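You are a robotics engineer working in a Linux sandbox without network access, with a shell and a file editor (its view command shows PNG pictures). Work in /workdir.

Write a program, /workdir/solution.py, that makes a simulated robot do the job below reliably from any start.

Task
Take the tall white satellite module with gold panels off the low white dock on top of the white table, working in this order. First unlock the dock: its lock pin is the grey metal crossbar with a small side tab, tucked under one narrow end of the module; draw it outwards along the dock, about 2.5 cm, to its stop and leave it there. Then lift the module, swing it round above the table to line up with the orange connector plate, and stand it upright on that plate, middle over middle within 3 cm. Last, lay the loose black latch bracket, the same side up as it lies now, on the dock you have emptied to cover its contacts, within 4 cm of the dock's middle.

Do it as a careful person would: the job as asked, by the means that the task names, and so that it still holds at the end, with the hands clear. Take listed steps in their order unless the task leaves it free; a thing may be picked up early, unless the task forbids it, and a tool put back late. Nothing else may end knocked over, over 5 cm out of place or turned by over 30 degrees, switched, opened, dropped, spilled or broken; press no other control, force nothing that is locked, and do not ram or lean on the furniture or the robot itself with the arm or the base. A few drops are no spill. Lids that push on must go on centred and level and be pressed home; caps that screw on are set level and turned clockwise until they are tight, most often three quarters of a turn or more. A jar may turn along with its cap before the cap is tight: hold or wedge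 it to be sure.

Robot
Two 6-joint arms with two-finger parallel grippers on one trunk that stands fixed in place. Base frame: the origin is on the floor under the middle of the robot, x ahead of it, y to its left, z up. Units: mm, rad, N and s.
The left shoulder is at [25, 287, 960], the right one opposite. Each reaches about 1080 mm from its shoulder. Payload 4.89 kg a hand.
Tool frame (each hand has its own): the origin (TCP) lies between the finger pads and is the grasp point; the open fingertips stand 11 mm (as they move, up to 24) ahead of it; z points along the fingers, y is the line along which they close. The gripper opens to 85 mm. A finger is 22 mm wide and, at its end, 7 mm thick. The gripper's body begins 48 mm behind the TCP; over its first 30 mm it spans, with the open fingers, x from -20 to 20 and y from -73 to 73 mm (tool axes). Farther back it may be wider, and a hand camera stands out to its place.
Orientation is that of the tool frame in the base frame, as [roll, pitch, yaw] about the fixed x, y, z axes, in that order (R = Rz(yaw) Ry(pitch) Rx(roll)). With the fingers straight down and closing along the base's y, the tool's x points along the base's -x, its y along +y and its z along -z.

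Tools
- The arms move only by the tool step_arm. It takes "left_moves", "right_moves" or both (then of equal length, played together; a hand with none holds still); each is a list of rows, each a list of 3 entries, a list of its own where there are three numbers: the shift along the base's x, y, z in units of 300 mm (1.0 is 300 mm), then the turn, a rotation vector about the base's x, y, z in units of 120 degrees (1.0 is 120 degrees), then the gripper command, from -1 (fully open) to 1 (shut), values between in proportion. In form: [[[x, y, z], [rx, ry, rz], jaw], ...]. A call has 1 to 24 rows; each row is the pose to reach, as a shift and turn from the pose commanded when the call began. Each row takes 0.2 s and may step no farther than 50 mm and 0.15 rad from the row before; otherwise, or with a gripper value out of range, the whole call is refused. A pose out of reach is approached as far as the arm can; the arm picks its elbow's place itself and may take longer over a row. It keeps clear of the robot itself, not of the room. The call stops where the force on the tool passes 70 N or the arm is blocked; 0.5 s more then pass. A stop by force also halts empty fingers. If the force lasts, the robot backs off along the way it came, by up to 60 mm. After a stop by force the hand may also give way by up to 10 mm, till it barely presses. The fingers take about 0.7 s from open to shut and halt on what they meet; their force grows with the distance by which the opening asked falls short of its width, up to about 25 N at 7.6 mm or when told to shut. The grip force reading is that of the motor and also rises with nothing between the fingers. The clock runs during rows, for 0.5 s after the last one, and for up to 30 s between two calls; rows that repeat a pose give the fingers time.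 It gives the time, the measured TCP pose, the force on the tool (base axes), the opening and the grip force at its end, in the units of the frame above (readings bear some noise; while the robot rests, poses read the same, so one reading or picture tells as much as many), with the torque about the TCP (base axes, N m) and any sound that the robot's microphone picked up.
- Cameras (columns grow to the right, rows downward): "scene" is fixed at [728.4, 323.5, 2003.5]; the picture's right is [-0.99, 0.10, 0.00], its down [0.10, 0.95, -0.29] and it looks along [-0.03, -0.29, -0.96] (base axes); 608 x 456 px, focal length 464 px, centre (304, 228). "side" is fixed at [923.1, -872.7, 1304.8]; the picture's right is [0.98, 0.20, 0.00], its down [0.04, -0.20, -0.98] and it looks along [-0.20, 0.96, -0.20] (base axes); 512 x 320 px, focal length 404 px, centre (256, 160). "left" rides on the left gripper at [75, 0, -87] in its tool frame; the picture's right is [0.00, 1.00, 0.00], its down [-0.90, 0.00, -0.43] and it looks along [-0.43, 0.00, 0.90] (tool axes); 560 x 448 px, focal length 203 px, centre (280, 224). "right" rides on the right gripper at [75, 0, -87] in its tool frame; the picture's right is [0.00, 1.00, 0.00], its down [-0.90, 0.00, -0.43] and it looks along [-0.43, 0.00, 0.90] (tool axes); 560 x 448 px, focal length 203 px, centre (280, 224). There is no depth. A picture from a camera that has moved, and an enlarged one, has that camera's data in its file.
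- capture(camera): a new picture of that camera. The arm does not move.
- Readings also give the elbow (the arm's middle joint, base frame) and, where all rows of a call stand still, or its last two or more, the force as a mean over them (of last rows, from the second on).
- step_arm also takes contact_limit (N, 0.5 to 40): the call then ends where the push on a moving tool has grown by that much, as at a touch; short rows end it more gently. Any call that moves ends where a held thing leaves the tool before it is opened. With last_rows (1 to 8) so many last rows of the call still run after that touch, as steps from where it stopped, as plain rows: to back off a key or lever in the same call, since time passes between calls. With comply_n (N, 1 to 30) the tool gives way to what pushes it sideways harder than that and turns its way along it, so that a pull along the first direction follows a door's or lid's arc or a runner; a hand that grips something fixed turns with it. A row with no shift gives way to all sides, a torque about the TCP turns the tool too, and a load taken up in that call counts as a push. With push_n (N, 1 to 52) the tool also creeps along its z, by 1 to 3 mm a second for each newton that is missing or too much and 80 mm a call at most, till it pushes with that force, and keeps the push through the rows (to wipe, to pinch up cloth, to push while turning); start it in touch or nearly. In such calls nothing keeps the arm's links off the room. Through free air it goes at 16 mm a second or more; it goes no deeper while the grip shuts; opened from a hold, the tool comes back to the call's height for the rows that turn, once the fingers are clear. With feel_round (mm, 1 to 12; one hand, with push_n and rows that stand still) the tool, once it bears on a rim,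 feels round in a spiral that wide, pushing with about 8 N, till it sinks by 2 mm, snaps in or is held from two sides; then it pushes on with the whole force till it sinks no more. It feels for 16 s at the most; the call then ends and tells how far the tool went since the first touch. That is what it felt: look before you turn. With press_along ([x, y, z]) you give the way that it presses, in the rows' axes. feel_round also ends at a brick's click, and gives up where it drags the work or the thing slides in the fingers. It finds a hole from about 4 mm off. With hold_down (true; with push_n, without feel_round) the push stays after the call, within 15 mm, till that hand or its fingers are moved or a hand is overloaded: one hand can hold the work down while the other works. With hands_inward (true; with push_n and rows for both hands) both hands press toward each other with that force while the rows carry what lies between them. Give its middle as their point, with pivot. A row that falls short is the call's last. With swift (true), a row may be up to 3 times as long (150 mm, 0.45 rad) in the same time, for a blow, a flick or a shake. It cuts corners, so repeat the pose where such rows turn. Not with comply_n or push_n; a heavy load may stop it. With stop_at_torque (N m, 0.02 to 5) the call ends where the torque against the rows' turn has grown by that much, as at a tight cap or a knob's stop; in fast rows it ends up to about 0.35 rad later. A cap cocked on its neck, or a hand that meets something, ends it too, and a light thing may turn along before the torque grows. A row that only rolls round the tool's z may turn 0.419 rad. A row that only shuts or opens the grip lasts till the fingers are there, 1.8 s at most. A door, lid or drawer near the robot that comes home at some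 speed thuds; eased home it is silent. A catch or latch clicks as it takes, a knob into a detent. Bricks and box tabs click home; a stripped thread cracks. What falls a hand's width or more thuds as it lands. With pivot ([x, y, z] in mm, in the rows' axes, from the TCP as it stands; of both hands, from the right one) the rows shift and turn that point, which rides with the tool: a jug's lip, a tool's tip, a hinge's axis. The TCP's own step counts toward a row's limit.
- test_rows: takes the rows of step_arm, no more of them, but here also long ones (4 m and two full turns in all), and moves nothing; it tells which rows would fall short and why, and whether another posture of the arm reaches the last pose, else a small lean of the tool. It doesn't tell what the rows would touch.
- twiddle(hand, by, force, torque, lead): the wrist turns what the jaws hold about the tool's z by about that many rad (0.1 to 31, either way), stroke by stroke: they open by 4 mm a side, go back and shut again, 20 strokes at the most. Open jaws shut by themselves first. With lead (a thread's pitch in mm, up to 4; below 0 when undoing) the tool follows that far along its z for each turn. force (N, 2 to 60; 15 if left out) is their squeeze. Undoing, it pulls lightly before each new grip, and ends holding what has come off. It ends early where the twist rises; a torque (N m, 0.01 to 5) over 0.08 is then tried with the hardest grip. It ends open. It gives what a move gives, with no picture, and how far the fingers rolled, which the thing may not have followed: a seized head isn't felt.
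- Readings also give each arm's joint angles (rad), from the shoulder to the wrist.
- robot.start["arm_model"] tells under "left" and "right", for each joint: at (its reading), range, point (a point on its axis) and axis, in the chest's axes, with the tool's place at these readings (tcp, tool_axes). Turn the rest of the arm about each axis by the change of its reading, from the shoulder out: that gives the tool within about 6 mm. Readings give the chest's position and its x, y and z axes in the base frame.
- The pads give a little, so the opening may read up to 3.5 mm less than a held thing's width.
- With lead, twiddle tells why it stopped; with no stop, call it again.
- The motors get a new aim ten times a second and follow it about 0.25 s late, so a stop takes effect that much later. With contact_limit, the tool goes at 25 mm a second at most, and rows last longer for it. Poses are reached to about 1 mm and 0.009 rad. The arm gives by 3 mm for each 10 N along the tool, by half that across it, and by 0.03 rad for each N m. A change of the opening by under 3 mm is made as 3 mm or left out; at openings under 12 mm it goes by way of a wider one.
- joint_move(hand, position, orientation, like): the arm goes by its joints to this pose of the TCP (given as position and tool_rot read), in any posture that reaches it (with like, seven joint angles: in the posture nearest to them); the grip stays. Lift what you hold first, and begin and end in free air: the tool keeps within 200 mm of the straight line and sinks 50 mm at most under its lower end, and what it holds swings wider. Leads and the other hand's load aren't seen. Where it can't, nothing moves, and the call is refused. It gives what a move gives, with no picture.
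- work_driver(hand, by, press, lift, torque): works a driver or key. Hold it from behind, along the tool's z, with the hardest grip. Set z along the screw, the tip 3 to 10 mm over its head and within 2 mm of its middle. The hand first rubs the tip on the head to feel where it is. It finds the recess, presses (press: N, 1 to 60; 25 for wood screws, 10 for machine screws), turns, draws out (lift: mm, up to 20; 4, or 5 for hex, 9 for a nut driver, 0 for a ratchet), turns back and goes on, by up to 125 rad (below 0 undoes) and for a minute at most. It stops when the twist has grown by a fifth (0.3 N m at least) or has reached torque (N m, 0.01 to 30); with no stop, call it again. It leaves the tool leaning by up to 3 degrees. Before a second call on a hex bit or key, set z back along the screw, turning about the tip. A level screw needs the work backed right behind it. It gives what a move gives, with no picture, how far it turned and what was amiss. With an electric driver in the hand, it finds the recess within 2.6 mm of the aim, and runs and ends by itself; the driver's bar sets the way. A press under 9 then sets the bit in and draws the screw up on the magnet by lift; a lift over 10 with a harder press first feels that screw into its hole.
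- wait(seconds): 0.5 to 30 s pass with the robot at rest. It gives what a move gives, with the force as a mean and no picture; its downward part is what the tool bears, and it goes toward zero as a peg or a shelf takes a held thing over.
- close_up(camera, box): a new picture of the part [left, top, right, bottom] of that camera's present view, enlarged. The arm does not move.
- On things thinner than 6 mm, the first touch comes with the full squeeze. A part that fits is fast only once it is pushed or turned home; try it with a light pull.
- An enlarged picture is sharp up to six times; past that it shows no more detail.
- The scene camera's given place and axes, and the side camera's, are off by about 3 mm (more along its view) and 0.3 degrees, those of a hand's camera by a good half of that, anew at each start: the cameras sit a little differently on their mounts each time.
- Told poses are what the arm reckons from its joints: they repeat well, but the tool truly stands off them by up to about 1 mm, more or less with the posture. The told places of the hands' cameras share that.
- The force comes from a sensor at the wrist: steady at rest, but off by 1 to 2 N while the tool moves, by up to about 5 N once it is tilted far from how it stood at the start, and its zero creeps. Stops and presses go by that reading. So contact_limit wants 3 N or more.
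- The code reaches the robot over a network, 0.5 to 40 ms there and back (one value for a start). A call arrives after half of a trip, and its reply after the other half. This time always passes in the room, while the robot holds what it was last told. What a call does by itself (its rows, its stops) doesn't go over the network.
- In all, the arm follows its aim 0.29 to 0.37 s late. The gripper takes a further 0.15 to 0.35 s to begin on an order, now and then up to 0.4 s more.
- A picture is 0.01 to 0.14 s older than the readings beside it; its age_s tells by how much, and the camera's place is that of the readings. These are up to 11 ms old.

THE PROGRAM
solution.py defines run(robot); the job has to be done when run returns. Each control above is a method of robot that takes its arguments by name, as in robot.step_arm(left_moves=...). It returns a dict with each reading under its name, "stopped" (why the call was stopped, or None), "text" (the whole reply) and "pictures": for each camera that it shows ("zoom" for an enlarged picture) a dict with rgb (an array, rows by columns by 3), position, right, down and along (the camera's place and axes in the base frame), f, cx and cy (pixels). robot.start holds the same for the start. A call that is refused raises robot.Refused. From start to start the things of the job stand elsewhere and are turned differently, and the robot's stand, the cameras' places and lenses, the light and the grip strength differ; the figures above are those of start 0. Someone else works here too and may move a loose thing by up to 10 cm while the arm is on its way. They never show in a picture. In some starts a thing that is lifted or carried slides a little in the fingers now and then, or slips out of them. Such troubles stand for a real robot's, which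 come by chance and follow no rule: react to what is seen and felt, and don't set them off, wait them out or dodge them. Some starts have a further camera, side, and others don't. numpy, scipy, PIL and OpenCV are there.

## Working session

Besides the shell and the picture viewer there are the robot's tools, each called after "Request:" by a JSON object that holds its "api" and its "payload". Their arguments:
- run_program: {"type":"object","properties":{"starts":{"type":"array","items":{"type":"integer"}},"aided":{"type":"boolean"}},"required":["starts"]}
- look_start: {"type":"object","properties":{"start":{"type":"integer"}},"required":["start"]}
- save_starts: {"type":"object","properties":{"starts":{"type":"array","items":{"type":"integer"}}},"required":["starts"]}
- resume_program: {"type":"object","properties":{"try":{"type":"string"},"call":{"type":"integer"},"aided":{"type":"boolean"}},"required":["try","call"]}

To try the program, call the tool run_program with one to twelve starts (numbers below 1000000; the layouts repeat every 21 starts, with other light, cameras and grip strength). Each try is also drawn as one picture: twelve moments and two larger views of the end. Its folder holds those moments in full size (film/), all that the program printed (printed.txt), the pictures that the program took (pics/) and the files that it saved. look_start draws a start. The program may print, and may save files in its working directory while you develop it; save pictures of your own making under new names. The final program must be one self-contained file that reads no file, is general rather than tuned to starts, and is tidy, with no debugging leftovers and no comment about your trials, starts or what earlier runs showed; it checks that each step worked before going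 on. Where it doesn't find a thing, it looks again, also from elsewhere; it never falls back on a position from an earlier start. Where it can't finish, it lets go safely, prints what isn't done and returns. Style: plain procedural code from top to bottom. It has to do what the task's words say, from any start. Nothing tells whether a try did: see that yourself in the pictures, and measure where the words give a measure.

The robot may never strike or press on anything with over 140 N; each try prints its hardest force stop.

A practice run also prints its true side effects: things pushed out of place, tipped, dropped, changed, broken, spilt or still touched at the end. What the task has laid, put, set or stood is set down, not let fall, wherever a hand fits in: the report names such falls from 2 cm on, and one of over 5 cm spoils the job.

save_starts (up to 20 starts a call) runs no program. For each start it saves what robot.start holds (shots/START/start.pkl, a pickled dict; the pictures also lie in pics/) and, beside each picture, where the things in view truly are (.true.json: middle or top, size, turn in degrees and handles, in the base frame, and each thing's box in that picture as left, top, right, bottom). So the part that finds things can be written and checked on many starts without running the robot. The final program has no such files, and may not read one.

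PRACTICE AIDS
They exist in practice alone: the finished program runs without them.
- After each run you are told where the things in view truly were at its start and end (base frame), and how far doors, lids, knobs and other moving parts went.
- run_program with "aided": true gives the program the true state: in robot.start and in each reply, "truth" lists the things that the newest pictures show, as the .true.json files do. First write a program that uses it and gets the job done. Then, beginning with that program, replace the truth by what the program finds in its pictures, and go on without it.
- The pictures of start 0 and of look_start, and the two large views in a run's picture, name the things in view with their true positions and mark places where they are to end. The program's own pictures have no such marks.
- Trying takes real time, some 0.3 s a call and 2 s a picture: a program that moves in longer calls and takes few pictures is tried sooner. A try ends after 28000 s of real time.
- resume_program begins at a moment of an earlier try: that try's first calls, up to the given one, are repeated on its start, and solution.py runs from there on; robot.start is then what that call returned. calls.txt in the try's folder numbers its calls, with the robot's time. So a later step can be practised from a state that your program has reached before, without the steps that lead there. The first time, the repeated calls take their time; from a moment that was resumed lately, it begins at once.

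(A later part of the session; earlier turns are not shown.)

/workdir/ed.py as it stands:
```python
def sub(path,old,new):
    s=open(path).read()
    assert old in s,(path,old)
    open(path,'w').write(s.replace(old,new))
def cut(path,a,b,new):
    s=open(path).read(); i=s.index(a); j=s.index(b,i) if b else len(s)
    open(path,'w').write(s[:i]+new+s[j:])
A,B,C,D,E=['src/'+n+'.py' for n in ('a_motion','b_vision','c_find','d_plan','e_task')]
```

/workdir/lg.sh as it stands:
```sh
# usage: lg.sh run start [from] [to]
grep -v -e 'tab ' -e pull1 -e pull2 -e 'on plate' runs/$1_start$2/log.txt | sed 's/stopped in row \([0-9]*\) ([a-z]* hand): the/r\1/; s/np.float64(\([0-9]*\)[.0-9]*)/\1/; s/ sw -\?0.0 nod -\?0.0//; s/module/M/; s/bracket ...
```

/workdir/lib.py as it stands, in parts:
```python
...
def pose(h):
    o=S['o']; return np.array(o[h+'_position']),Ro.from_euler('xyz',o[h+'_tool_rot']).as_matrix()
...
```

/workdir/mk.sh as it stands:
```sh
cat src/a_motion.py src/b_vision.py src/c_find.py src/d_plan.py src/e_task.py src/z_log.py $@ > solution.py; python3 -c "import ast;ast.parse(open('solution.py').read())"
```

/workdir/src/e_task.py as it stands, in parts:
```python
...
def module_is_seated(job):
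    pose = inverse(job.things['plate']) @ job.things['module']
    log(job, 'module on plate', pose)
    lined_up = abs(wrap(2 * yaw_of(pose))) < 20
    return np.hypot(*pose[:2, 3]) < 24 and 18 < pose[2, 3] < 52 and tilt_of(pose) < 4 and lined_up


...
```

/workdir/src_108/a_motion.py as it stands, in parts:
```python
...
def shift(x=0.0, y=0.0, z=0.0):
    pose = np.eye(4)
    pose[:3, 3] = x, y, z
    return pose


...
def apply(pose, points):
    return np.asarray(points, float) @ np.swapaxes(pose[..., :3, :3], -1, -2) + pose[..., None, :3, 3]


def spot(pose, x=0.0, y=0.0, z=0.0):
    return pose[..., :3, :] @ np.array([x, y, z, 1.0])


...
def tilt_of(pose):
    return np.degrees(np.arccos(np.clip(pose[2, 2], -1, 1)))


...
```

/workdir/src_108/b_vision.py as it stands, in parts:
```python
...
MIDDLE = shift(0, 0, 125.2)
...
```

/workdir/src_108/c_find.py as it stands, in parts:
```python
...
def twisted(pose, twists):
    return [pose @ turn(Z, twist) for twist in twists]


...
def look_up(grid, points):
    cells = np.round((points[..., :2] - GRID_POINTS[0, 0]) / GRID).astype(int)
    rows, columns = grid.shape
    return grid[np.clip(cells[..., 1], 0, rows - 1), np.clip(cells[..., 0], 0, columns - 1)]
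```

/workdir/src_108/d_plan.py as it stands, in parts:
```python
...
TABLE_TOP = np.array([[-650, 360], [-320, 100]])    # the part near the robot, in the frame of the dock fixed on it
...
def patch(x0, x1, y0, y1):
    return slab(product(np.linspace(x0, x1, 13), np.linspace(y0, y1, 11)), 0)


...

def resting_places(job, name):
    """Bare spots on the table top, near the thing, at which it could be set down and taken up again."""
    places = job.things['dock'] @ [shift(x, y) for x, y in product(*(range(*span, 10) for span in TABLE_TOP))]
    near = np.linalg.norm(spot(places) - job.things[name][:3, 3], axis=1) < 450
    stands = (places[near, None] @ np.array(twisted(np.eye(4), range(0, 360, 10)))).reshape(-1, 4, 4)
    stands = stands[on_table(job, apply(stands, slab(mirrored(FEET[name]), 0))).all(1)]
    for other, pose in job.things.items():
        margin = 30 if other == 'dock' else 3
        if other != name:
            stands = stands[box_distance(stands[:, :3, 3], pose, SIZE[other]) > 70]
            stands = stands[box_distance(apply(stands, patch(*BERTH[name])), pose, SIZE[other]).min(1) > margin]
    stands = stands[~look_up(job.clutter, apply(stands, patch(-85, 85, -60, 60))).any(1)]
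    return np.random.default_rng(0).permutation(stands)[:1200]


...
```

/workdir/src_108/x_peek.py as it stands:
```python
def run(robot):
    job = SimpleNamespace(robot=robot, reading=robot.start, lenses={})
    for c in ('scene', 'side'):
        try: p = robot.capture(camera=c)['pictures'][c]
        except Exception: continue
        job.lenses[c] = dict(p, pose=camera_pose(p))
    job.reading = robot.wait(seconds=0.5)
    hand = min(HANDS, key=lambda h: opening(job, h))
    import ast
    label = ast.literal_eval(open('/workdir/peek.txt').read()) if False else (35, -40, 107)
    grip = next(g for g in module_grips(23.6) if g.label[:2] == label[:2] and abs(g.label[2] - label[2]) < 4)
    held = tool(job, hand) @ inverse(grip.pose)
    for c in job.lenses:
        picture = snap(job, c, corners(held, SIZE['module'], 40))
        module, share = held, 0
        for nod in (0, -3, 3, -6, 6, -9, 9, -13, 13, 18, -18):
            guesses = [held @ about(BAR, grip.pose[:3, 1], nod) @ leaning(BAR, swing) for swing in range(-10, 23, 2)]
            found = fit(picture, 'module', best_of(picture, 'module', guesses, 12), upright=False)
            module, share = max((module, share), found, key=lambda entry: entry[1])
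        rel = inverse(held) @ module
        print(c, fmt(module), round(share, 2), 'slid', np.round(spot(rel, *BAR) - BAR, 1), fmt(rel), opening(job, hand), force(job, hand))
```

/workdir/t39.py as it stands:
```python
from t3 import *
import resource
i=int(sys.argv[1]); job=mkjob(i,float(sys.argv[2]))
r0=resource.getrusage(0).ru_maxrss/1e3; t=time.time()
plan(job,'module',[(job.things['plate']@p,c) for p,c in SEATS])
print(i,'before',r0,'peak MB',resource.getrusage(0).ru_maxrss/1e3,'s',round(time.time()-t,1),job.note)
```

```bash
cd /workdir; cat > /tmp/e.py <<'E'
import sys; sys.path.insert(0,'/workdir')
from ed import *
sub(D,'''def resting_places(job, name):
    """Bare spots on the table top, near the thing, at which it could be set down and taken up again."""
    places = job.things['dock'] @ [shift(x, y) for x, y in product(*(range(*span, 10) for span in TABLE_TOP))]
    near = np.linalg.norm(spot(places) - job.things[name][:3, 3], axis=1) < 450
    stands = (places[near, None] @ np.array(twisted(np.eye(4), range(0, 360, 10)))).reshape(-1, 4, 4)
    stands = stands[on_table''','''def vacant(job, name, stands):
    """Those of the stands at which the thing would be on the table top and clear of all else."""
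    stands = stands[on_table''')
sub(D,'''    stands = stands[~look_up(job.clutter, apply(stands, patch(-85, 85, -60, 60))).any(1)]
    return np.random.default_rng(0).permutation(stands)[:1200]
''','''    return stands[~look_up(job.clutter, apply(stands, patch(-85, 85, -60, 60))).any(1)]


def resting_places(job, name):
    """Bare spots on the table top, near the thing, at which it could be set down and taken up again."""
    places = job.things['dock'] @ [shift(x, y) for x, y in product(*(range(*span, 10) for span in TABLE_TOP))]
    near = np.linalg.norm(spot(places) - job.things[name][:3, 3], axis=1) < 450
    stands = (places[near, None] @ np.array(twisted(np.eye(4), range(0, 360, 10)))).reshape(-1, 4, 4)
    stands = np.concatenate([vacant(job, name, batch) for batch in np.array_split(stands, 100)])
    return np.random.default_rng(0).permutation(stands)[:1200]
''')
sub(E,'''    return np.hypot(*pose[:2, 3]) < 24 and 18 < pose[2, 3] < 52 and tilt_of(pose) < 4 and lined_up''',
'''    return np.hypot(*spot(pose @ MIDDLE)[:2]) < 25 and 18 < pose[2, 3] < 52 and tilt_of(pose) < 7 and lined_up''')
E
python3 /tmp/e.py; sh mk.sh; python3 t39.py 16 30; python3 t39.py 0 30; sh lg.sh 108 545 | tail -60
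```

```text
16 before 112.884 peak MB 137.332 s 22.7 (np.float64(140.04585562478323), [('r', (25, -40, 0, 6)), ('l', (30, -10, 0, 6))])
0 before 113.052 peak MB 146.124 s 12.1 (np.float64(117.09894422094632), [('r', (30, -40, 0, 6)), ('l', (25, 0, 0, 6))])
241s sighting B scene [736.4 -178.7 920.0 yaw 111.4] 1.00
247s inspect B R [740.8 -175.3 918.8 yaw 111.2 sw -0.1 nod 0.0] 0.88
247s B on dock [32.0 -148.0 0.0 yaw -141.4]
247s plan (6, [('r', (10.0, 0))]) 10 [891.7 -188.9 993.0 yaw 72.6]
260s last look R [0.3 2.2 -0.8 yaw 0.0 sw -0.0 nod -0.1] 0.81 | F[0, 2, 0] op 84.8 N 0.1 
265s waist shut R | F[0, 1, 0] op 68.0 N 34.4 
275s sighting B scene [734.9 -180.3 920.0 yaw 112.0] 1.00
281s inspect B R [739.5 -177.3 919.0 yaw 111.8 sw -0.2 nod 0.1] 0.88
281s B on dock [34.3 -148.6 0.0 yaw -140.9]
281s plan (7, [('r', (12.5, 0))]) 10 [891.7 -188.9 993.0 yaw 72.6]
294s last look R [1.2 2.1 -0.8 yaw 0.1 sw -0.1 nod -0.0] 0.83 | F[-1, 2, -1] op 85.1 N 0.0 
300s waist shut R | F[-1, 2, 1] op 68.0 N 35.1 
302s    !! R 0.90 r5 held thing L the tool; the commanded pose is now the measured one [0.08 0.58 1.26 1.77 1.36 1.27] | F[-1, 2, -1] op 56.0 N 1.7 stopped in row 5 
309s sighting B scene [733.5 -183.3 920.0 yaw 111.7] 1.00
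315s inspect B R [738.0 -179.5 918.8 yaw 111.4 sw -0.2 nod 0.1] 0.86
315s B on dock [36.8 -149.5 0.0 yaw -141.2]
315s plan (8, [('r', (15.0, 0))]) 10 [891.7 -188.9 993.0 yaw 72.6]
327s last look R [0.3 2.2 -1.0 yaw 0.1] 0.83 | F[-1, 2, -1] op 84.8 N 0.0 
333s waist shut R | F[-1, 2, -1] op 68.0 N 34.4 
350s sighting B scene [772.0 -164.9 920.0 yaw 72.6] 0.86
356s inspect B R [776.8 -162.8 918.9 yaw 72.3 sw -0.3 nod -0.1] 0.84
356s B on dock [9.3 -117.4 0.0 yaw 179.6]
356s plan (36, [('r', (0.0, -55))]) 10 [891.7 -188.9 993.0 yaw 72.6]
368s last look R [-1.0 2.0 -0.9 yaw 0.2 sw -0.2 nod -0.1] 0.76 | F[0, 2, -1] op 43.2 N 0.0 
374s waist shut R | F[0, 2, 1] op 22.1 N 34.3 
391s laid R [-0.1  0.2  0.2] | F[-1, 1, 1] op 22.1 N 34.8 r11 forc
396s inspect B R [891.9 -190.0 994.0 yaw 72.8 sw -0.1 nod 0.0] 0.62
396s B on dock [1.0 0.5 73.0 yaw -179.9]
405s inspect M L [900.1 398.1 966.3 yaw -81.4 sw 3.1 nod 2.7] 1.00
405s plan (41, [('l', (30, 0, 0, 3))]) 1 [899.7 401.6 964.5 yaw -81.6]
419s narrow L | F[1, -1, -1] op 28.5 N 0.0 
422s deep L 3.10 | F[1, -1, 1] op 28.8 N 0.7 r15 force
424s bar shut L -0.10 | F[0, 1, 2] op 25.9 N 35.3 
427s    !! L r14 held thing left the tool; | F[0, -2, 0] op 0.0 N 28.5 stopped in row 14 (left hand): the held 
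427s release L [902.8 398.0 1014.7 yaw -81.2 sw -0.7 nod -0.1] | F[0, -2, 0] op 0.0 N 28.5 r14 held 
428s    !! L 0.90 heard: thud [-0.13  0.56  0.71  1.74  1.58  1.59] | F[0, -1, -1] op 48.3 N 0.0 
434s sighting M scene [721.5 521.3 985.3 yaw -107.6 sw 7.1 nod 3.7] 0.35
434s sighting M scene [734.8 527.9 977.8 yaw -108.0 sw 4.3 nod 6.6] 0.34
470s sighting M R [379.8 14.2 958.4 yaw -132.0 sw 25.7 nod -10.5] 0.47
470s sighting M R [379.1 18.5 959.0 yaw -132.2 sw 26.5 nod -9.7] 0.46
495s sighting M L [463.1 243.0 989.2 yaw -134.0 sw -3.5 nod -8.4] 0.65
514s inspect M L [463.1 243.0 989.2 yaw -134.0 sw -3.5 nod -8.4] 0.00
514s inspect M L [458.1 258.4 956.9 yaw -138.7 sw -9.3 nod -10.0] 0.12
514s inspect askew M L [377.0 382.8 1063.2 yaw 25.3 sw -49.2 nod -10.0] 0.39
514s inspect turned M L [463.1 243.0 989.2 yaw -134.0 sw -3.5 nod -8.4] 0.00
521s sighting M scene [721.6 521.2 985.3 yaw -107.5 sw 7.1 nod 3.7] 0.35
521s sighting M scene [734.8 527.9 977.8 yaw -107.9 sw 4.3 nod 6.6] 0.34
557s sighting M R [383.8 13.9 956.2 yaw -132.2 sw 24.6 nod -9.9] 0.46
557s sighting M R [446.5 -19.2 951.8 yaw -135.5 sw 7.9 nod 0.6] 0.43
579s sighting M L [463.2 243.0 990.2 yaw -134.0 sw -3.4 nod -8.5] 0.64
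598s inspect M L [463.2 243.0 990.2 yaw -134.0 sw -3.4 nod -8.5] 0.00
598s inspect M L [460.4 257.1 948.4 yaw -137.6 sw -8.6 nod -9.7] 0.11
598s inspect askew M L [380.2 254.8 1041.0 yaw 48.0 sw 4.6 nod 40.7] 0.28
598s inspect turned M L [463.2 243.0 990.2 yaw -134.0 sw -3.4 nod -8.5] 0.00
598s sighting M L [467.4 246.9 979.1 yaw -134.1 sw -3.8 nod -6.5] 0.60
607s sighting M R [732.9 -744.0 1032.2 yaw -178.9 sw 46.2 nod 16.5] 0.16
607s sighting M R [626.9 -783.0 994.2 yaw -12.1 sw -23.0 nod 44.5] 0.12
626s sighting M L [745.1 789.7 972.9 yaw 40.5 sw 5.2 nod -17.7] 0.48
626s sighting M L [775.1 797.5 978.6 yaw 38.5 sw 8.4 nod -25.7] 0.45
662s STOPPED the M was not found
```

```bash
cd /workdir; sh lg.sh 108 545 | grep -E "stood|M on plate|inspect M|release" | head; cp -r src src_109; python3 fin.py solution.py; cp solution.py final_109.py; cat st.py; python3 st.py 1 | tail -70
```

```text
15s inspect M R [891.6 -188.9 973.3 yaw -107.4 sw 0.2 nod 0.0] 1.00
38s inspect M R [891.8 -188.6 973.5 yaw -107.3 sw 0.2 nod 0.0] 0.98
105s stood R [-0.2 0.3 0.5 yaw 0.3 sw 0.3 nod -0.2] | F[0, 3, -12] op 24.8 N 30.4 r5 force
105s release R [787.4 97.7 916.0 yaw -57.3 sw -1.9 nod 0.1] | F[0, 3, -12] op 24.8 N 30.4 r5 force
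118s inspect M L [794.1 103.8 919.9 yaw -56.9 sw 0.1 nod -0.1] 0.67
182s stood L [1.8 -1.1 -0.3 yaw 0.4] | F[2, 0, -9] op 25.6 N 35.3 r5 force 
182s release L [926.9 405.9 978.4 yaw -81.2 sw -11.9 nod -0.2] | F[2, 0, -9] op 25.6 N 35.3 r5 force 
197s inspect M L [902.1 399.9 966.5 yaw -83.2 sw 2.6 nod 1.3] 0.58
197s inspect M L [902.1 399.9 966.5 yaw -83.2 sw 2.6 nod 1.3] 0.58
405s inspect M L [900.1 398.1 966.3 yaw -81.4 sw 3.1 nod 2.7] 1.00
unused def run
1520 lines; longest 120
import re,glob,sys
rows=[]
for d in sorted(glob.glob('runs/08[3-9]_start*')+glob.glob('runs/09[0-4]_start*')+glob.glob('runs/10[5-9]_start*')+glob.glob('runs/1[1-9]?_start*')):
    try: L=open(d+'/log.txt').read().split('\n')
    except: continue
    cur=None
    for l in L:
        t=int(l.split('s')[0]) if l else 0
        m=re.search(r"plan \(np.float64\(([\d.]+)\), \[\('(\w)', \((\d+), (-?\d+), (\d+), (\d+)\)\).*\]\) (\w+)",l)
        if m and 'roll' not in l:
            cur=dict(d=d[5:],grip=m.group(3,4,5,6),goal=m.group(7),w=[],lost=None,t0=None,N=None,touch=None,deep=None); rows.append(cur)
        if cur is None: continue
        if 'bar shut' in l: cur['t0']=t; cur['N']=float(re.search(r' N ([\d.]+)',l).group(1))
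        m=re.search(r'deep \w+ (-?[\d.]+)',l)
        if m: cur['deep']=float(m.group(1))
        m=re.search(r'slid \[ *(-?[\d.]+) +(-?[\d.]+) +(-?[\d.]+) *\] (-?[\d.]+)',l)
        if m and cur['touch'] is None: cur['w'].append((t,float(m.group(3)),float(m.group(4))))
        if ' touch ' in l and 'early' not in l: cur['touch']=t
        if ' release ' in l:
            if float(re.search(r' op ([\d.]+)',l).group(1))<10 and cur['t0']: cur['lost']=t
            cur=None
rows=[r for r in rows if r['t0']]
print(len(rows),'carries; lost',sum(r['lost'] is not None for r in rows),'lost after watch',sum(r['lost'] is not None and len(r['w'])>0 for r in rows))
for r in rows:
    if r['lost'] or (r['w'] and (min(w[1] for w in r['w'])<-7.5 or max(w[2] for w in r['w'])>8)):
        print(r['d'][:3],r['d'][9:],'/'.join(r['grip']),r['goal'][0],'N',round(r['N']),'d',r['deep'],'LOST+%d'%(r['lost']-r['t0']) if r['lost'] else 'ok','T' if r['touch'] else '',' '.join(f"{w[1]:.0f}/{w[2]:.0f}" for w in r['w']))
import numpy as np
if len(sys.argv)>1:
    for lo,hi in ((0,24),(24,30),(30,36),(36,60)):
        R=[r for r in rows if lo<=r['N']<hi]
        print('N',lo,hi,len(R),'lost',sum(r['lost'] is not None for r in R),'slid',sorted(round(r['w'][0][1]) for r in R if r['w']))
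126 carries; lost 24 lost after watch 2
086 458 30/10/0/2 1 N 45 d -2.9 LOST+3  
086 477 30/-10/0/2 2 N 36 d 1.3 LOST+3  
090 469 30/-10/0/6 0 N 30 d 3.2 LOST+3  
090 493 30/10/0/3 0 N 35 d -1.0 LOST+10  
090 498 30/-40/0/2 N N 39 d 1.7 LOST+3  
090 498 30/-30/40/2 N N 39 d 0.9 ok T -11/13 -11/14
092 435 30/-40/20/2 N N 44 d 1.1 LOST+3  
092 477 30/-50/20/2 N N 37 d 0.6 LOST+6  
092 483 30/-50/0/9 N N 26 d -0.3 LOST+9  
092 498 30/-40/20/2 N N 39 d 1.8 LOST+4  
092 500 25/10/0/5 0 N 32 d -5.3 LOST+4  
093 505 35/0/0/5 0 N 33 d -4.4 LOST+3  
093 508 25/-20/0/7 N N 27 d 1.0 LOST+7  
093 508 25/-20/0/7 1 N 28 d -3.4 LOST+8  
093 514 30/10/0/2 0 N 44 d 0.6 ok T -9/9 -9/9 -9/9
105 530 25/0/0/2 0 N 37 d 0.4 LOST+5  
105 531 25/30/20/4 0 N 34 d -6.9 LOST+5  
105 532 30/0/0/2 0 N 43 d 2.1 LOST+16  -11/12
105 533 25/20/0/2 0 N 39 d -0.5 ok T -8/4 -9/7 -9/7
105 534 30/-30/0/12 0 N 19 d -2.8 LOST+10  
105 537 30/-30/0/12 N N 21 d -0.0 LOST+5  
105 537 35/20/45/10 2 N 22 d -3.0 LOST+24  -8/8 -9/13 -10/16 -11/22
105 539 30/20/20/6 1 N 30 d 2.8 LOST+4  
108 537 30/50/0/12 2 N 21 d -2.0 LOST+10  
108 537 25/10/0/12 1 N 21 d 0.4 LOST+9  
108 544 30/0/45/7 0 N 23 d 0.8 LOST+6  
108 545 25/0/0/3 1 N 35 d 0.7 ok T -11/9 -11/8
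108 545 30/0/0/3 1 N 35 d 3.1 LOST+3  
N 0 24 18 lost 6 slid [-8, -7, -6, -4, -2, -2, -2, -2, -2, -1, -1, -1, 0]
N 24 30 29 lost 5 slid [-6, -6, -6, -6, -5, -4, -3, -3, -2, -2, -2, -2, -2, -1, -1, 0, 0, 0, 0, 1, 1, 1, 2]
N 30 36 34 lost 5 slid [-11, -6, -5, -4, -4, -4, -4, -4, -4, -3, -2, -2, -2, -1, -1, -1, -1, -1, -1, 0, 0, 0, 0, 0, 0, 0, 1, 1]
N 36 60 45 lost 8 slid [-11, -11, -9, -8, -5, -5, -5, -5, -5, -4, -4, -4, -3, -3, -2, -2, -2, -2, -2, -1, -1, -1, -1, -1, 0, 0, 0, 0, 0, 1, 1, 2, 2, 2, 2, 3]
```

Request:
{"api": "run_program", "payload": {"starts": [552,553,554,555,556,557,558,559,560,561,562,563]}}

```text
start 552: the program ran to its end; ended at 193 s after 81 calls; force stops 0; side effects: none; picture: runs/109_start552/film.png
truly, at the start (base frame, mm): corner dock lock pin middle [860.0, -246.0, 985.0], slid to 26.0 (shut 0.0, open 26.0); satellite module middle [892.0, -189.0, 1100.0], turned -107.0 degrees; spare connector plate middle [700.0, 91.0, 942.0], turned -30.0 degrees; small latch bracket middle [692.0, -188.0, 930.0], turned -34.0 degrees; corner dock middle [892.0, -189.0, 956.0], turned -107.0 degrees
truly, at the end (base frame, mm): corner dock lock pin middle [852.0, -271.0, 985.0], slid to -0.0 (shut 0.0, open 26.0); satellite module middle [707.0, 100.0, 1072.0], turned -30.0 degrees; spare connector plate middle [700.0, 91.0, 942.0], turned -30.0 degrees; small latch bracket middle [890.0, -189.0, 1005.0], turned 73.0 degrees; corner dock middle [892.0, -189.0, 956.0], turned -107.0 degrees
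truly, parts that move: corner dock lock pin slides from 0 (shut) to 26 (open) mm: 26 at the start, -0 to 26 on the way, -0 at the end; corner dock contact block slides from 0 (shut) to 3 (open) mm: -0 at the start, -0 to -0 on the way, -0 at the end

start 553: the program ran to its end; ended at 229 s after 91 calls; force stops 0; side effects: none; picture: runs/109_start553/film.png
truly, at the start (base frame, mm): corner dock lock pin middle [789.0, -529.0, 985.0], slid to 26.0 (shut 0.0, open 26.0); satellite module middle [822.0, -472.0, 1100.0], turned -107.0 degrees; spare connector plate middle [813.0, 3.0, 942.0], turned -110.0 degrees; small latch bracket middle [632.0, -398.0, 930.0], turned -21.0 degrees; corner dock middle [822.0, -472.0, 956.0], turned -107.0 degrees
truly, at the end (base frame, mm): corner dock lock pin middle [781.0, -554.0, 985.0], slid to -0.0 (shut 0.0, open 26.0); satellite module middle [821.0, -2.0, 1072.0], turned -110.0 degrees; spare connector plate middle [813.0, 3.0, 942.0], turned -110.0 degrees; small latch bracket middle [818.0, -471.0, 1005.0], turned 73.0 degrees; corner dock middle [822.0, -472.0, 956.0], turned -107.0 degrees
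truly, parts that move: corner dock lock pin slides from 0 (shut) to 26 (open) mm: 26 at the start, -0 to 26 on the way, -0 at the end; corner dock contact block slides from 0 (shut) to 3 (open) mm: -0 at the start, -0 to 1.2 on the way, -0 at the end

start 554: the program ran to its end; ended at 478 s after 165 calls; force stops 0; side effects: module tipped; module was dropped, not set down; satellite module was let fall 11 cm into its place; picture: runs/109_start554/film.png
truly, at the start (base frame, mm): corner dock lock pin middle [932.0, 183.0, 985.0], slid to 26.0 (shut 0.0, open 26.0); satellite module middle [915.0, 247.0, 1100.0], turned -62.0 degrees; spare connector plate middle [585.0, 409.0, 942.0], turned -67.0 degrees; small latch bracket middle [732.0, 95.0, 930.0], turned 163.0 degrees; corner dock middle [915.0, 247.0, 956.0], turned -62.0 degrees
truly, at the end (base frame, mm): corner dock lock pin middle [944.0, 160.0, 985.0], slid to -0.0 (shut 0.0, open 26.0); satellite module middle [1142.0, 505.0, 975.0], turned -74.0 degrees; spare connector plate middle [585.0, 409.0, 942.0], turned -67.0 degrees; small latch bracket middle [732.0, 95.0, 930.0], turned 163.0 degrees; corner dock middle [915.0, 247.0, 956.0], turned -62.0 degrees
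truly, parts that move: corner dock lock pin slides from 0 (shut) to 26 (open) mm: 26 at the start, -0 to 26 on the way, -0 at the end; corner dock contact block slides from 0 (shut) to 3 (open) mm: -0 at the start, -0 to -0 on the way, -0 at the end
Stopped: the module was not found. Not done: stand the module on the plate; lay the bracket on the dock; check that the module still stands on the plate

start 555: the program ran to its end; ended at 172 s after 77 calls; force stops 0; side effects: none; picture: runs/109_start555/film.png
truly, at the start (base frame, mm): corner dock lock pin middle [860.0, -458.0, 985.0], slid to 26.0 (shut 0.0, open 26.0); satellite module middle [893.0, -401.0, 1100.0], turned -107.0 degrees; spare connector plate middle [774.0, 88.0, 942.0], turned -81.0 degrees; small latch bracket middle [680.0, -312.0, 930.0], turned -23.0 degrees; corner dock middle [893.0, -401.0, 956.0], turned -107.0 degrees
truly, at the end (base frame, mm): corner dock lock pin middle [852.0, -483.0, 985.0], slid to -0.0 (shut 0.0, open 26.0); satellite module middle [786.0, 87.0, 1072.0], turned -80.0 degrees; spare connector plate middle [774.0, 88.0, 942.0], turned -81.0 degrees; small latch bracket middle [889.0, -397.0, 1005.0], turned 73.0 degrees; corner dock middle [893.0, -401.0, 956.0], turned -107.0 degrees
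truly, parts that move: corner dock lock pin slides from 0 (shut) to 26 (open) mm: 26 at the start, -0 to 26 on the way, -0 at the end; corner dock contact block slides from 0 (shut) to 3 (open) mm: -0 at the start, -0 to -0 on the way, -0 at the end

start 556: the program ran to its end; ended at 289 s after 125 calls; force stops 0; side effects: none; picture: runs/109_start556/film.png
truly, at the start (base frame, mm): corner dock lock pin middle [930.0, -105.0, 985.0], slid to 26.0 (shut 0.0, open 26.0); satellite module middle [963.0, -47.0, 1100.0], turned -107.0 degrees; spare connector plate middle [855.0, 360.0, 942.0], turned -119.0 degrees; small latch bracket middle [800.0, 28.0, 930.0], turned -154.0 degrees; corner dock middle [963.0, -47.0, 956.0], turned -107.0 degrees
truly, at the end (base frame, mm): corner dock lock pin middle [922.0, -130.0, 985.0], slid to -0.0 (shut 0.0, open 26.0); satellite module middle [863.0, 354.0, 1072.0], turned -120.0 degrees; spare connector plate middle [854.0, 360.0, 942.0], turned -119.0 degrees; small latch bracket middle [967.0, -46.0, 1005.0], turned -107.0 degrees; corner dock middle [963.0, -47.0, 956.0], turned -107.0 degrees
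truly, parts that move: corner dock lock pin slides from 0 (shut) to 26 (open) mm: 26 at the start, -0 to 26 on the way, -0 at the end; corner dock contact block slides from 0 (shut) to 3 (open) mm: -0 at the start, -0 to 2.8 on the way, -0 at the end

start 557: the program ran to its end; ended at 170 s after 77 calls; force stops 0; side effects: none; picture: runs/109_start557/film.png
truly, at the start (base frame, mm): corner dock lock pin middle [733.0, 18.0, 985.0], slid to 26.0 (shut 0.0, open 26.0); satellite module middle [797.0, 35.0, 1100.0], turned -152.0 degrees; spare connector plate middle [903.0, 341.0, 942.0], turned -127.0 degrees; small latch bracket middle [559.0, 158.0, 930.0], turned 162.0 degrees; corner dock middle [797.0, 35.0, 956.0], turned -152.0 degrees; connector plate middle [597.0, -230.0, 942.0], turned -92.0 degrees
truly, at the end (base frame, mm): corner dock lock pin middle [710.0, 6.0, 985.0], slid to -0.0 (shut 0.0, open 26.0); satellite module middle [909.0, 333.0, 1072.0], turned -127.0 degrees; spare connector plate middle [903.0, 341.0, 942.0], turned -127.0 degrees; small latch bracket middle [801.0, 37.0, 1005.0], turned 28.0 degrees; corner dock middle [797.0, 35.0, 956.0], turned -152.0 degrees
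truly, parts that move: corner dock lock pin slides from 0 (shut) to 26 (open) mm: 26 at the start, -0 to 26 on the way, -0 at the end; corner dock contact block slides from 0 (shut) to 3 (open) mm: -0 at the start, -0 to -0 on the way, -0 at the end

start 558: the program ran to its end; ended at 216 s after 98 calls; force stops 0; side effects: none; picture: runs/109_start558/film.png
truly, at the start (base frame, mm): corner dock lock pin middle [860.0, -317.0, 985.0], slid to 26.0 (shut 0.0, open 26.0); satellite module middle [893.0, -259.0, 1100.0], turned -107.0 degrees; spare connector plate middle [740.0, 140.0, 942.0], turned 145.0 degrees; small latch bracket middle [739.0, -189.0, 930.0], turned -122.0 degrees; corner dock middle [893.0, -259.0, 956.0], turned -107.0 degrees
truly, at the end (base frame, mm): corner dock lock pin middle [852.0, -342.0, 985.0], slid to -0.0 (shut 0.0, open 26.0); satellite module middle [740.0, 143.0, 1089.0], turned -40.0 degrees; spare connector plate middle [740.0, 140.0, 942.0], turned 145.0 degrees; small latch bracket middle [888.0, -259.0, 1005.0], turned 72.0 degrees; corner dock middle [893.0, -259.0, 956.0], turned -107.0 degrees
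truly, parts that move: corner dock lock pin slides from 0 (shut) to 26 (open) mm: 26 at the start, -0 to 26 on the way, -0 at the end; corner dock contact block slides from 0 (shut) to 3 (open) mm: -0 at the start, -0 to -0 on the way, -0 at the end

start 559: the program ran to its end; ended at 241 s after 105 calls; force stops 0; side effects: none; picture: runs/109_start559/film.png
truly, at the start (base frame, mm): corner dock lock pin middle [789.0, -529.0, 985.0], slid to 26.0 (shut 0.0, open 26.0); satellite module middle [822.0, -472.0, 1100.0], turned -107.0 degrees; spare connector plate middle [870.0, 78.0, 942.0], turned -178.0 degrees; small latch bracket middle [653.0, -285.0, 930.0], turned 127.0 degrees; corner dock middle [822.0, -472.0, 956.0], turned -107.0 degrees
truly, at the end (base frame, mm): corner dock lock pin middle [781.0, -554.0, 985.0], slid to -0.0 (shut 0.0, open 26.0); satellite module middle [868.0, 66.0, 1072.0], turned -178.0 degrees; spare connector plate middle [870.0, 78.0, 942.0], turned -178.0 degrees; small latch bracket middle [825.0, -472.0, 1005.0], turned 73.0 degrees; corner dock middle [822.0, -472.0, 956.0], turned -107.0 degrees
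truly, parts that move: corner dock lock pin slides from 0 (shut) to 26 (open) mm: 26 at the start, -0 to 26 on the way, -0 at the end; corner dock contact block slides from 0 (shut) to 3 (open) mm: -0 at the start, -0 to 1.6 on the way, -0 at the end

start 560: the program ran to its end; ended at 551 s after 182 calls; force stops 0; side effects: none; picture: runs/109_start560/film.png
truly, at the start (base frame, mm): corner dock lock pin middle [859.0, -600.0, 985.0], slid to 26.0 (shut 0.0, open 26.0); satellite module middle [892.0, -543.0, 1100.0], turned -107.0 degrees; spare connector plate middle [853.0, -1.0, 942.0], turned 137.0 degrees; small latch bracket middle [682.0, -434.0, 930.0], turned 136.0 degrees; corner dock middle [892.0, -543.0, 956.0], turned -107.0 degrees
truly, at the end (base frame, mm): corner dock lock pin middle [852.0, -625.0, 985.0], slid to 0.0 (shut 0.0, open 26.0); satellite module middle [855.0, -8.0, 1089.0], turned -46.0 degrees; spare connector plate middle [852.0, -9.0, 942.0], turned 139.0 degrees; small latch bracket middle [891.0, -539.0, 1005.0], turned 73.0 degrees; corner dock middle [892.0, -543.0, 956.0], turned -107.0 degrees
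truly, parts that move: corner dock lock pin slides from 0 (shut) to 26 (open) mm: 26 at the start, -0 to 26 on the way, 0 at the end; corner dock contact block slides from 0 (shut) to 3 (open) mm: -0 at the start, -0 to 1.5 on the way, -0 at the end

start 561: the program ran to its end; ended at 336 s after 137 calls; force stops 0; side effects: spare plate was pushed out of place; picture: runs/109_start561/film.png
truly, at the start (base frame, mm): corner dock lock pin middle [1001.0, -246.0, 985.0], slid to 26.0 (shut 0.0, open 26.0); satellite module middle [1034.0, -189.0, 1100.0], turned -107.0 degrees; spare connector plate middle [942.0, 350.0, 942.0], turned 40.0 degrees; small latch bracket middle [813.0, -115.0, 930.0], turned 178.0 degrees; corner dock middle [1034.0, -189.0, 956.0], turned -107.0 degrees
truly, at the end (base frame, mm): corner dock lock pin middle [993.0, -271.0, 985.0], slid to 0.0 (shut 0.0, open 26.0); satellite module middle [970.0, 442.0, 1089.0], turned -123.0 degrees; spare connector plate middle [965.0, 441.0, 942.0], turned 51.0 degrees; small latch bracket middle [1037.0, -181.0, 1005.0], turned 70.0 degrees; corner dock middle [1034.0, -189.0, 956.0], turned -107.0 degrees
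truly, parts that move: corner dock lock pin slides from 0 (shut) to 26 (open) mm: 26 at the start, -0 to 26 on the way, 0 at the end; corner dock contact block slides from 0 (shut) to 3 (open) mm: -0 at the start, -0 to 1.6 on the way, -0 at the end

start 562: the program ran to its end; ended at 234 s after 106 calls; force stops 0; side effects: none; picture: runs/109_start562/film.png
truly, at the start (base frame, mm): corner dock lock pin middle [859.0, -317.0, 985.0], slid to 26.0 (shut 0.0, open 26.0); satellite module middle [892.0, -260.0, 1100.0], turned -107.0 degrees; spare connector plate middle [752.0, 192.0, 942.0], turned -171.0 degrees; small latch bracket middle [767.0, -157.0, 930.0], turned 16.0 degrees; corner dock middle [892.0, -260.0, 956.0], turned -107.0 degrees
truly, at the end (base frame, mm): corner dock lock pin middle [852.0, -342.0, 985.0], slid to -0.0 (shut 0.0, open 26.0); satellite module middle [752.0, 179.0, 1072.0], turned -171.0 degrees; spare connector plate middle [752.0, 192.0, 942.0], turned -171.0 degrees; small latch bracket middle [893.0, -259.0, 1005.0], turned 73.0 degrees; corner dock middle [892.0, -260.0, 956.0], turned -107.0 degrees
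truly, parts that move: corner dock lock pin slides from 0 (shut) to 26 (open) mm: 26 at the start, -0 to 26 on the way, -0 at the end; corner dock contact block slides from 0 (shut) to 3 (open) mm: -0 at the start, -0 to 1.7 on the way, -0 at the end

start 563: the program ran to its end; ended at 257 s after 107 calls; force stops 0; side effects: none; picture: runs/109_start563/film.png
truly, at the start (base frame, mm): corner dock lock pin middle [860.0, -388.0, 985.0], slid to 26.0 (shut 0.0, open 26.0); satellite module middle [893.0, -330.0, 1100.0], turned -107.0 degrees; spare connector plate middle [778.0, 210.0, 942.0], turned -43.0 degrees; small latch bracket middle [748.0, -227.0, 930.0], turned 84.0 degrees; corner dock middle [893.0, -330.0, 956.0], turned -107.0 degrees
truly, at the end (base frame, mm): corner dock lock pin middle [852.0, -412.0, 985.0], slid to -0.0 (shut 0.0, open 26.0); satellite module middle [788.0, 221.0, 1072.0], turned -43.0 degrees; spare connector plate middle [778.0, 210.0, 942.0], turned -44.0 degrees; small latch bracket middle [896.0, -332.0, 1005.0], turned 73.0 degrees; corner dock middle [893.0, -330.0, 956.0], turned -107.0 degrees
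truly, parts that move: corner dock lock pin slides from 0 (shut) to 26 (open) mm: 26 at the start, -0 to 26 on the way, -0 at the end; corner dock contact block slides from 0 (shut) to 3 (open) mm: -0 at the start, -0 to 1.5 on the way, -0 at the end
```

```bash
cd /workdir; ls runs/109_start561 runs/109_start561/film; cat runs/109_start561/calls.txt | cut -c1-170 | sed -n 25,110p
```

```text
runs/109_start561:
calls.txt
film
film.png
pics
printed.txt
solution.py

runs/109_start561/film:
00_0s.png
01_8s.png
02_23s.png
03_44s.png
04_77s.png
05_109s.png
06_141s.png
07_172s.png
08_201s.png
09_237s.png
10_296s.png
11_336s.png
25 33.3 s step_arm
26 34.6 s step_arm
27 36.3 s step_arm
28 39.4 s step_arm
29 39.5 s close_up
30 44.5 s step_arm
31 44.5 s capture
32 45.2 s close_up
33 69.1 s step_arm
34 70.6 s step_arm
35 72.5 s step_arm
36 73.8 s step_arm
37 76.8 s step_arm
38 78.3 s step_arm
39 80.0 s step_arm
40 81.4 s step_arm
41 86.2 s step_arm
42 91.2 s step_arm
43 95.0 s step_arm
44 95.0 s close_up
45 96.5 s step_arm
46 96.5 s close_up
47 98.6 s step_arm
48 101.8 s step_arm
49 101.9 s close_up
50 104.8 s step_arm
51 106.4 s step_arm
52 106.5 s close_up
53 109.5 s step_arm
54 111.4 s step_arm
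55 114.8 s step_arm
56 118.1 s step_arm
57 119.3 s step_arm
58 119.3 s close_up
59 123.2 s step_arm
60 124.1 s step_arm
61 124.1 s capture
62 124.9 s close_up
63 141.3 s step_arm
64 146.1 s step_arm
65 147.6 s step_arm
66 149.3 s step_arm
67 150.8 s step_arm
68 154.0 s step_arm
69 155.3 s step_arm
70 160.2 s step_arm
71 162.3 s step_arm
72 165.0 s step_arm
73 166.9 s step_arm
74 171.3 s step_arm
75 172.2 s step_arm
76 172.3 s capture
77 172.9 s close_up
78 173.0 s close_up
79 173.0 s close_up
80 176.1 s step_arm
81 179.8 s step_arm
82 179.9 s close_up
83 183.3 s step_arm
84 184.3 s step_arm
85 184.3 s capture
86 184.9 s close_up
87 200.9 s step_arm
88 205.9 s step_arm
89 207.6 s step_arm
90 209.3 s step_arm
91 210.6 s step_arm
92 213.3 s step_arm
93 215.1 s step_arm
94 219.9 s step_arm
95 224.8 s step_arm
96 229.8 s step_arm
97 233.5 s step_arm
98 233.6 s close_up
99 235.4 s step_arm
100 235.4 s close_up
101 237.5 s step_arm
102 240.8 s step_arm
103 240.8 s close_up
104 243.2 s step_arm
105 244.9 s step_arm
106 244.9 s close_up
107 248.8 s step_arm
108 250.8 s step_arm
109 254.6 s step_arm
110 259.2 s step_arm
```

View /workdir/runs/109_start561/film.png

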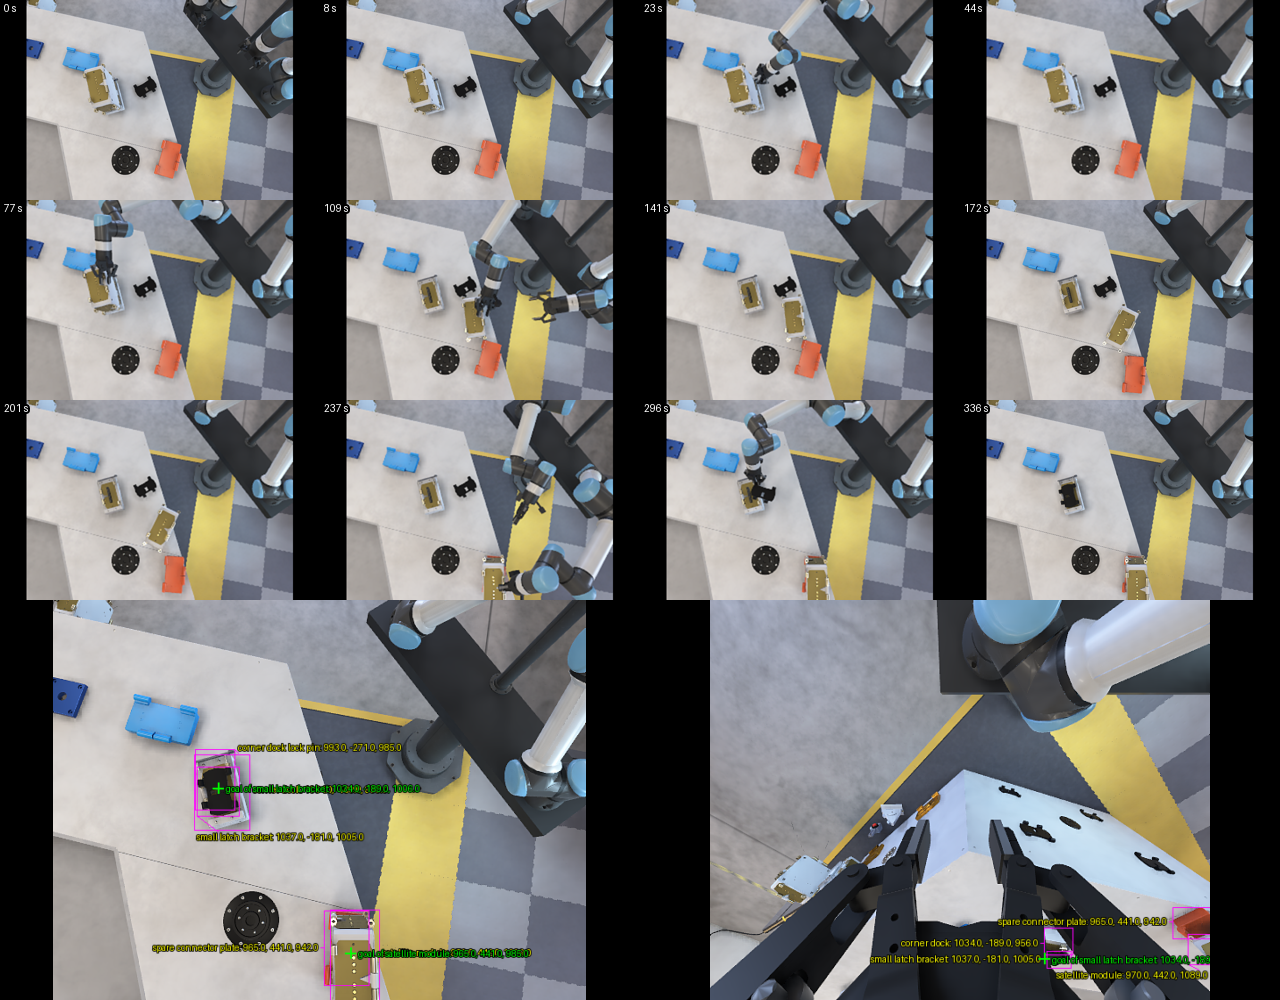

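View /workdir/runs/109_start554/film.png

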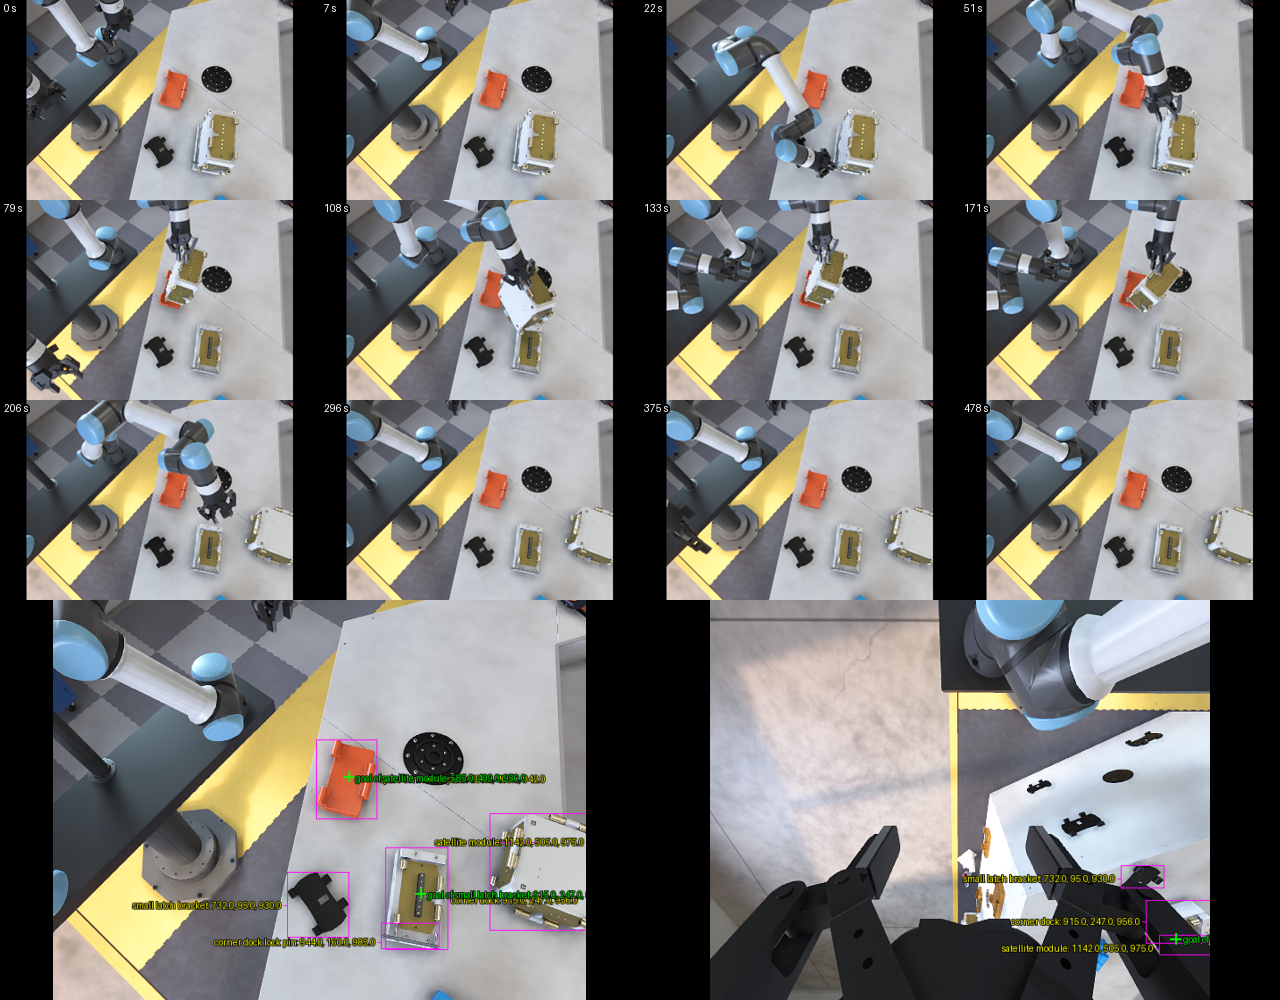

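```bash
cd /workdir; ls runs/109_start554/pics | grep png | head -40; cat runs/109_start554/calls.txt | cut -c1-170 | sed -n 28,100p | paste - - - ; cat sheet.py; cat src/z_log.py; cat src/x_res.py
```

```text
000_left.png
000_right.png
000_scene.png
000_side.png
004_scene.png
005_zoom.png
006_zoom.png
007_zoom.png
008_scene.png
009_zoom.png
010_scene.png
011_zoom.png
012_zoom.png
013_zoom.png
014_scene.png
016_zoom.png
032_zoom.png
034_scene.png
035_zoom.png
053_zoom.png
060_scene.png
061_zoom.png
068_zoom.png
070_zoom.png
074_zoom.png
076_zoom.png
078_zoom.png
082_zoom.png
084_zoom.png
086_zoom.png
088_zoom.png
091_zoom.png
093_zoom.png
096_zoom.png
099_zoom.png
102_zoom.png
104_zoom.png
107_zoom.png
109_zoom.png
111_zoom.png
28 37.3 s step_arm	29 37.4 s capture	30 37.9 s close_up
31 51.0 s step_arm	32 52.4 s step_arm	33 54.2 s step_arm
34 56.0 s step_arm	35 58.6 s step_arm	36 59.8 s step_arm
37 62.8 s step_arm	38 66.7 s step_arm	39 71.2 s step_arm
40 75.6 s step_arm	41 79.3 s step_arm	42 82.5 s step_arm
43 82.5 s close_up	44 86.8 s step_arm	45 90.0 s step_arm
46 94.4 s step_arm	47 98.8 s step_arm	48 98.9 s capture
49 99.5 s close_up	50 108.5 s step_arm	51 112.9 s step_arm
52 116.6 s step_arm	53 119.8 s step_arm	54 119.8 s close_up
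55 121.8 s step_arm	56 121.8 s close_up	57 125.0 s step_arm
58 126.2 s step_arm	59 126.3 s close_up	60 128.5 s step_arm
61 128.5 s close_up	62 130.3 s step_arm	63 130.3 s close_up
64 133.5 s step_arm	65 134.7 s step_arm	66 134.7 s close_up
67 135.8 s step_arm	68 135.8 s close_up	69 137.7 s step_arm
70 137.7 s close_up	71 140.0 s step_arm	72 140.0 s close_up
73 142.4 s step_arm	74 142.4 s close_up	75 144.8 s step_arm
76 144.8 s close_up	77 147.9 s step_arm	78 149.2 s step_arm
79 149.2 s close_up	80 151.0 s step_arm	81 151.0 s close_up
82 154.1 s step_arm	83 155.3 s step_arm	84 155.3 s close_up
85 157.6 s step_arm	86 157.6 s close_up	87 159.8 s step_arm
88 159.8 s close_up	89 161.7 s step_arm	90 161.7 s close_up
91 163.7 s step_arm	92 163.7 s close_up	93 167.9 s step_arm
94 168.0 s close_up	95 170.6 s step_arm	96 170.6 s close_up
97 173.3 s step_arm	98 173.3 s close_up	99 176.5 s step_arm
100 179.7 s step_arm		
import sys
from PIL import Image
def sheet(files,out='v/a.png',w=500,h=400,n=3):
    W=Image.new('RGB',(w*n,h*((len(files)+n-1)//n)))
    for i,f in enumerate(files):
        im=Image.open(f).convert('RGB') if isinstance(f,str) else Image.fromarray(f)
        k=min(w/im.width,h/im.height); W.paste(im.resize((int(im.width*k),int(im.height*k))),((i%n)*w,(i//n)*h))
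    W.save(out)
if __name__=='__main__': sheet(['runs/%s/pics/%s.png'%tuple(a.split(':')) for a in sys.argv[1:]])


NAMES={'module':'satellite module','dock':'corner dock','plate':'spare connector plate','bracket':'small latch bracket'}
def truths(o):
    T={t['name']:t for t in o.get('truth',[])}
    return {k:(T[n]['centre'],T[n]['yaw'],T[n]['tilt'],T[n]['foot_top_z'][0]) for k,n in NAMES.items() if n in T}
LOG=open('log.txt','w')
def fmt(a):
    if isinstance(a,np.ndarray) and a.shape==(4,4):
        return f"[{a[0,3]:.1f} {a[1,3]:.1f} {a[2,3]:.1f} yaw {yaw_of(a):.1f} sw {lean_of(a)[0]:.1f} nod {lean_of(a)[1]:.1f}]"
    if isinstance(a,float): return f'{a:.2f}'
    return str(a)
def log(job,*a):
    o=job.reading; s=f"{o['clock']:.0f}s "+' '.join(map(fmt,a))
    if len(a)>1 and isinstance(a[1],str) and a[1] in HANDS:
        h=a[1]; s+=f" | F{np.round(force(job,h)).astype(int).tolist()} op {opening(job,h)} N {o[h+'_finger_force']} {str(o.get('stopped') or '')[:40]}"
    LOG.write(s+'\n'); LOG.flush()
_send=send
def send(job,hand,poses,**o):
    ok=_send(job,hand,poses,**o)
    odd=[l for l in job.reading['text'].split('\n') if not l.startswith(('clock','left','right','chest'))]
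    e=np.linalg.norm(gap(tool(job,hand),poses[-1])[0])
    if (odd and not o.get('contact_limit')) or (ok and e>6): log(job,'   !!',hand,round(e,1),' '.join(odd)[:200],angles(job,hand).round(2))
    if ok and e>6:
        mv,sp=gap(tool(job,hand),poses[-1])
        try: log(job,'   why',job.robot.test_rows(**{hand+'_moves':[[(mv/300).tolist(),(sp/np.radians(120)).tolist(),0]]})['text'][:300].replace('\n',' '))
        except Exception as x: log(job,'   why',x)
    if not ok and o.get('contact_limit',0)>=30: log(job,'   !!',hand,' '.join(odd)[:60])
    return ok


def resumed(robot):
    start = dict(robot.wait(seconds=0.5), pictures={})
    for c in ('scene', *HANDS):
        r = robot.capture(camera=c); start['pictures'][c] = r['pictures'][c]
    job = begin(SimpleNamespace(start=start))
    job.robot = robot
    T = {t['name']: t for t in robot.capture(camera='scene')['truth']}
    job.things = {k: level(*T[n]['centre'][:2], T[n]['foot_top_z'][0], T[n]['yaw']) for k, n in NAMES.items() if n in T}
    job.clutter = np.zeros(GRID_POINTS.shape[:2], bool)
    return job


def true_offset(robot):
    T = {t['name']: t for t in robot.capture(camera='scene')['truth']}
    m, p = T['satellite module'], T['spare connector plate']
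    return np.round(turn(Z, m['yaw'])[:3, :3].T @ (np.array(m['centre']) - p['centre']), 1), m['tilt'], wrap(m['yaw'] - p['yaw'] + 180), p['centre']
```

```bash
cd /workdir; python3 sheet.py 109_start554:053_zoom 109_start554:068_zoom 109_start554:070_zoom 109_start554:074_zoom 109_start554:076_zoom 109_start554:082_zoom 109_start554:093_zoom 109_start554:104_zoom 109_start554:111_zoom; sh mk.sh
```

```text
(no output)
```

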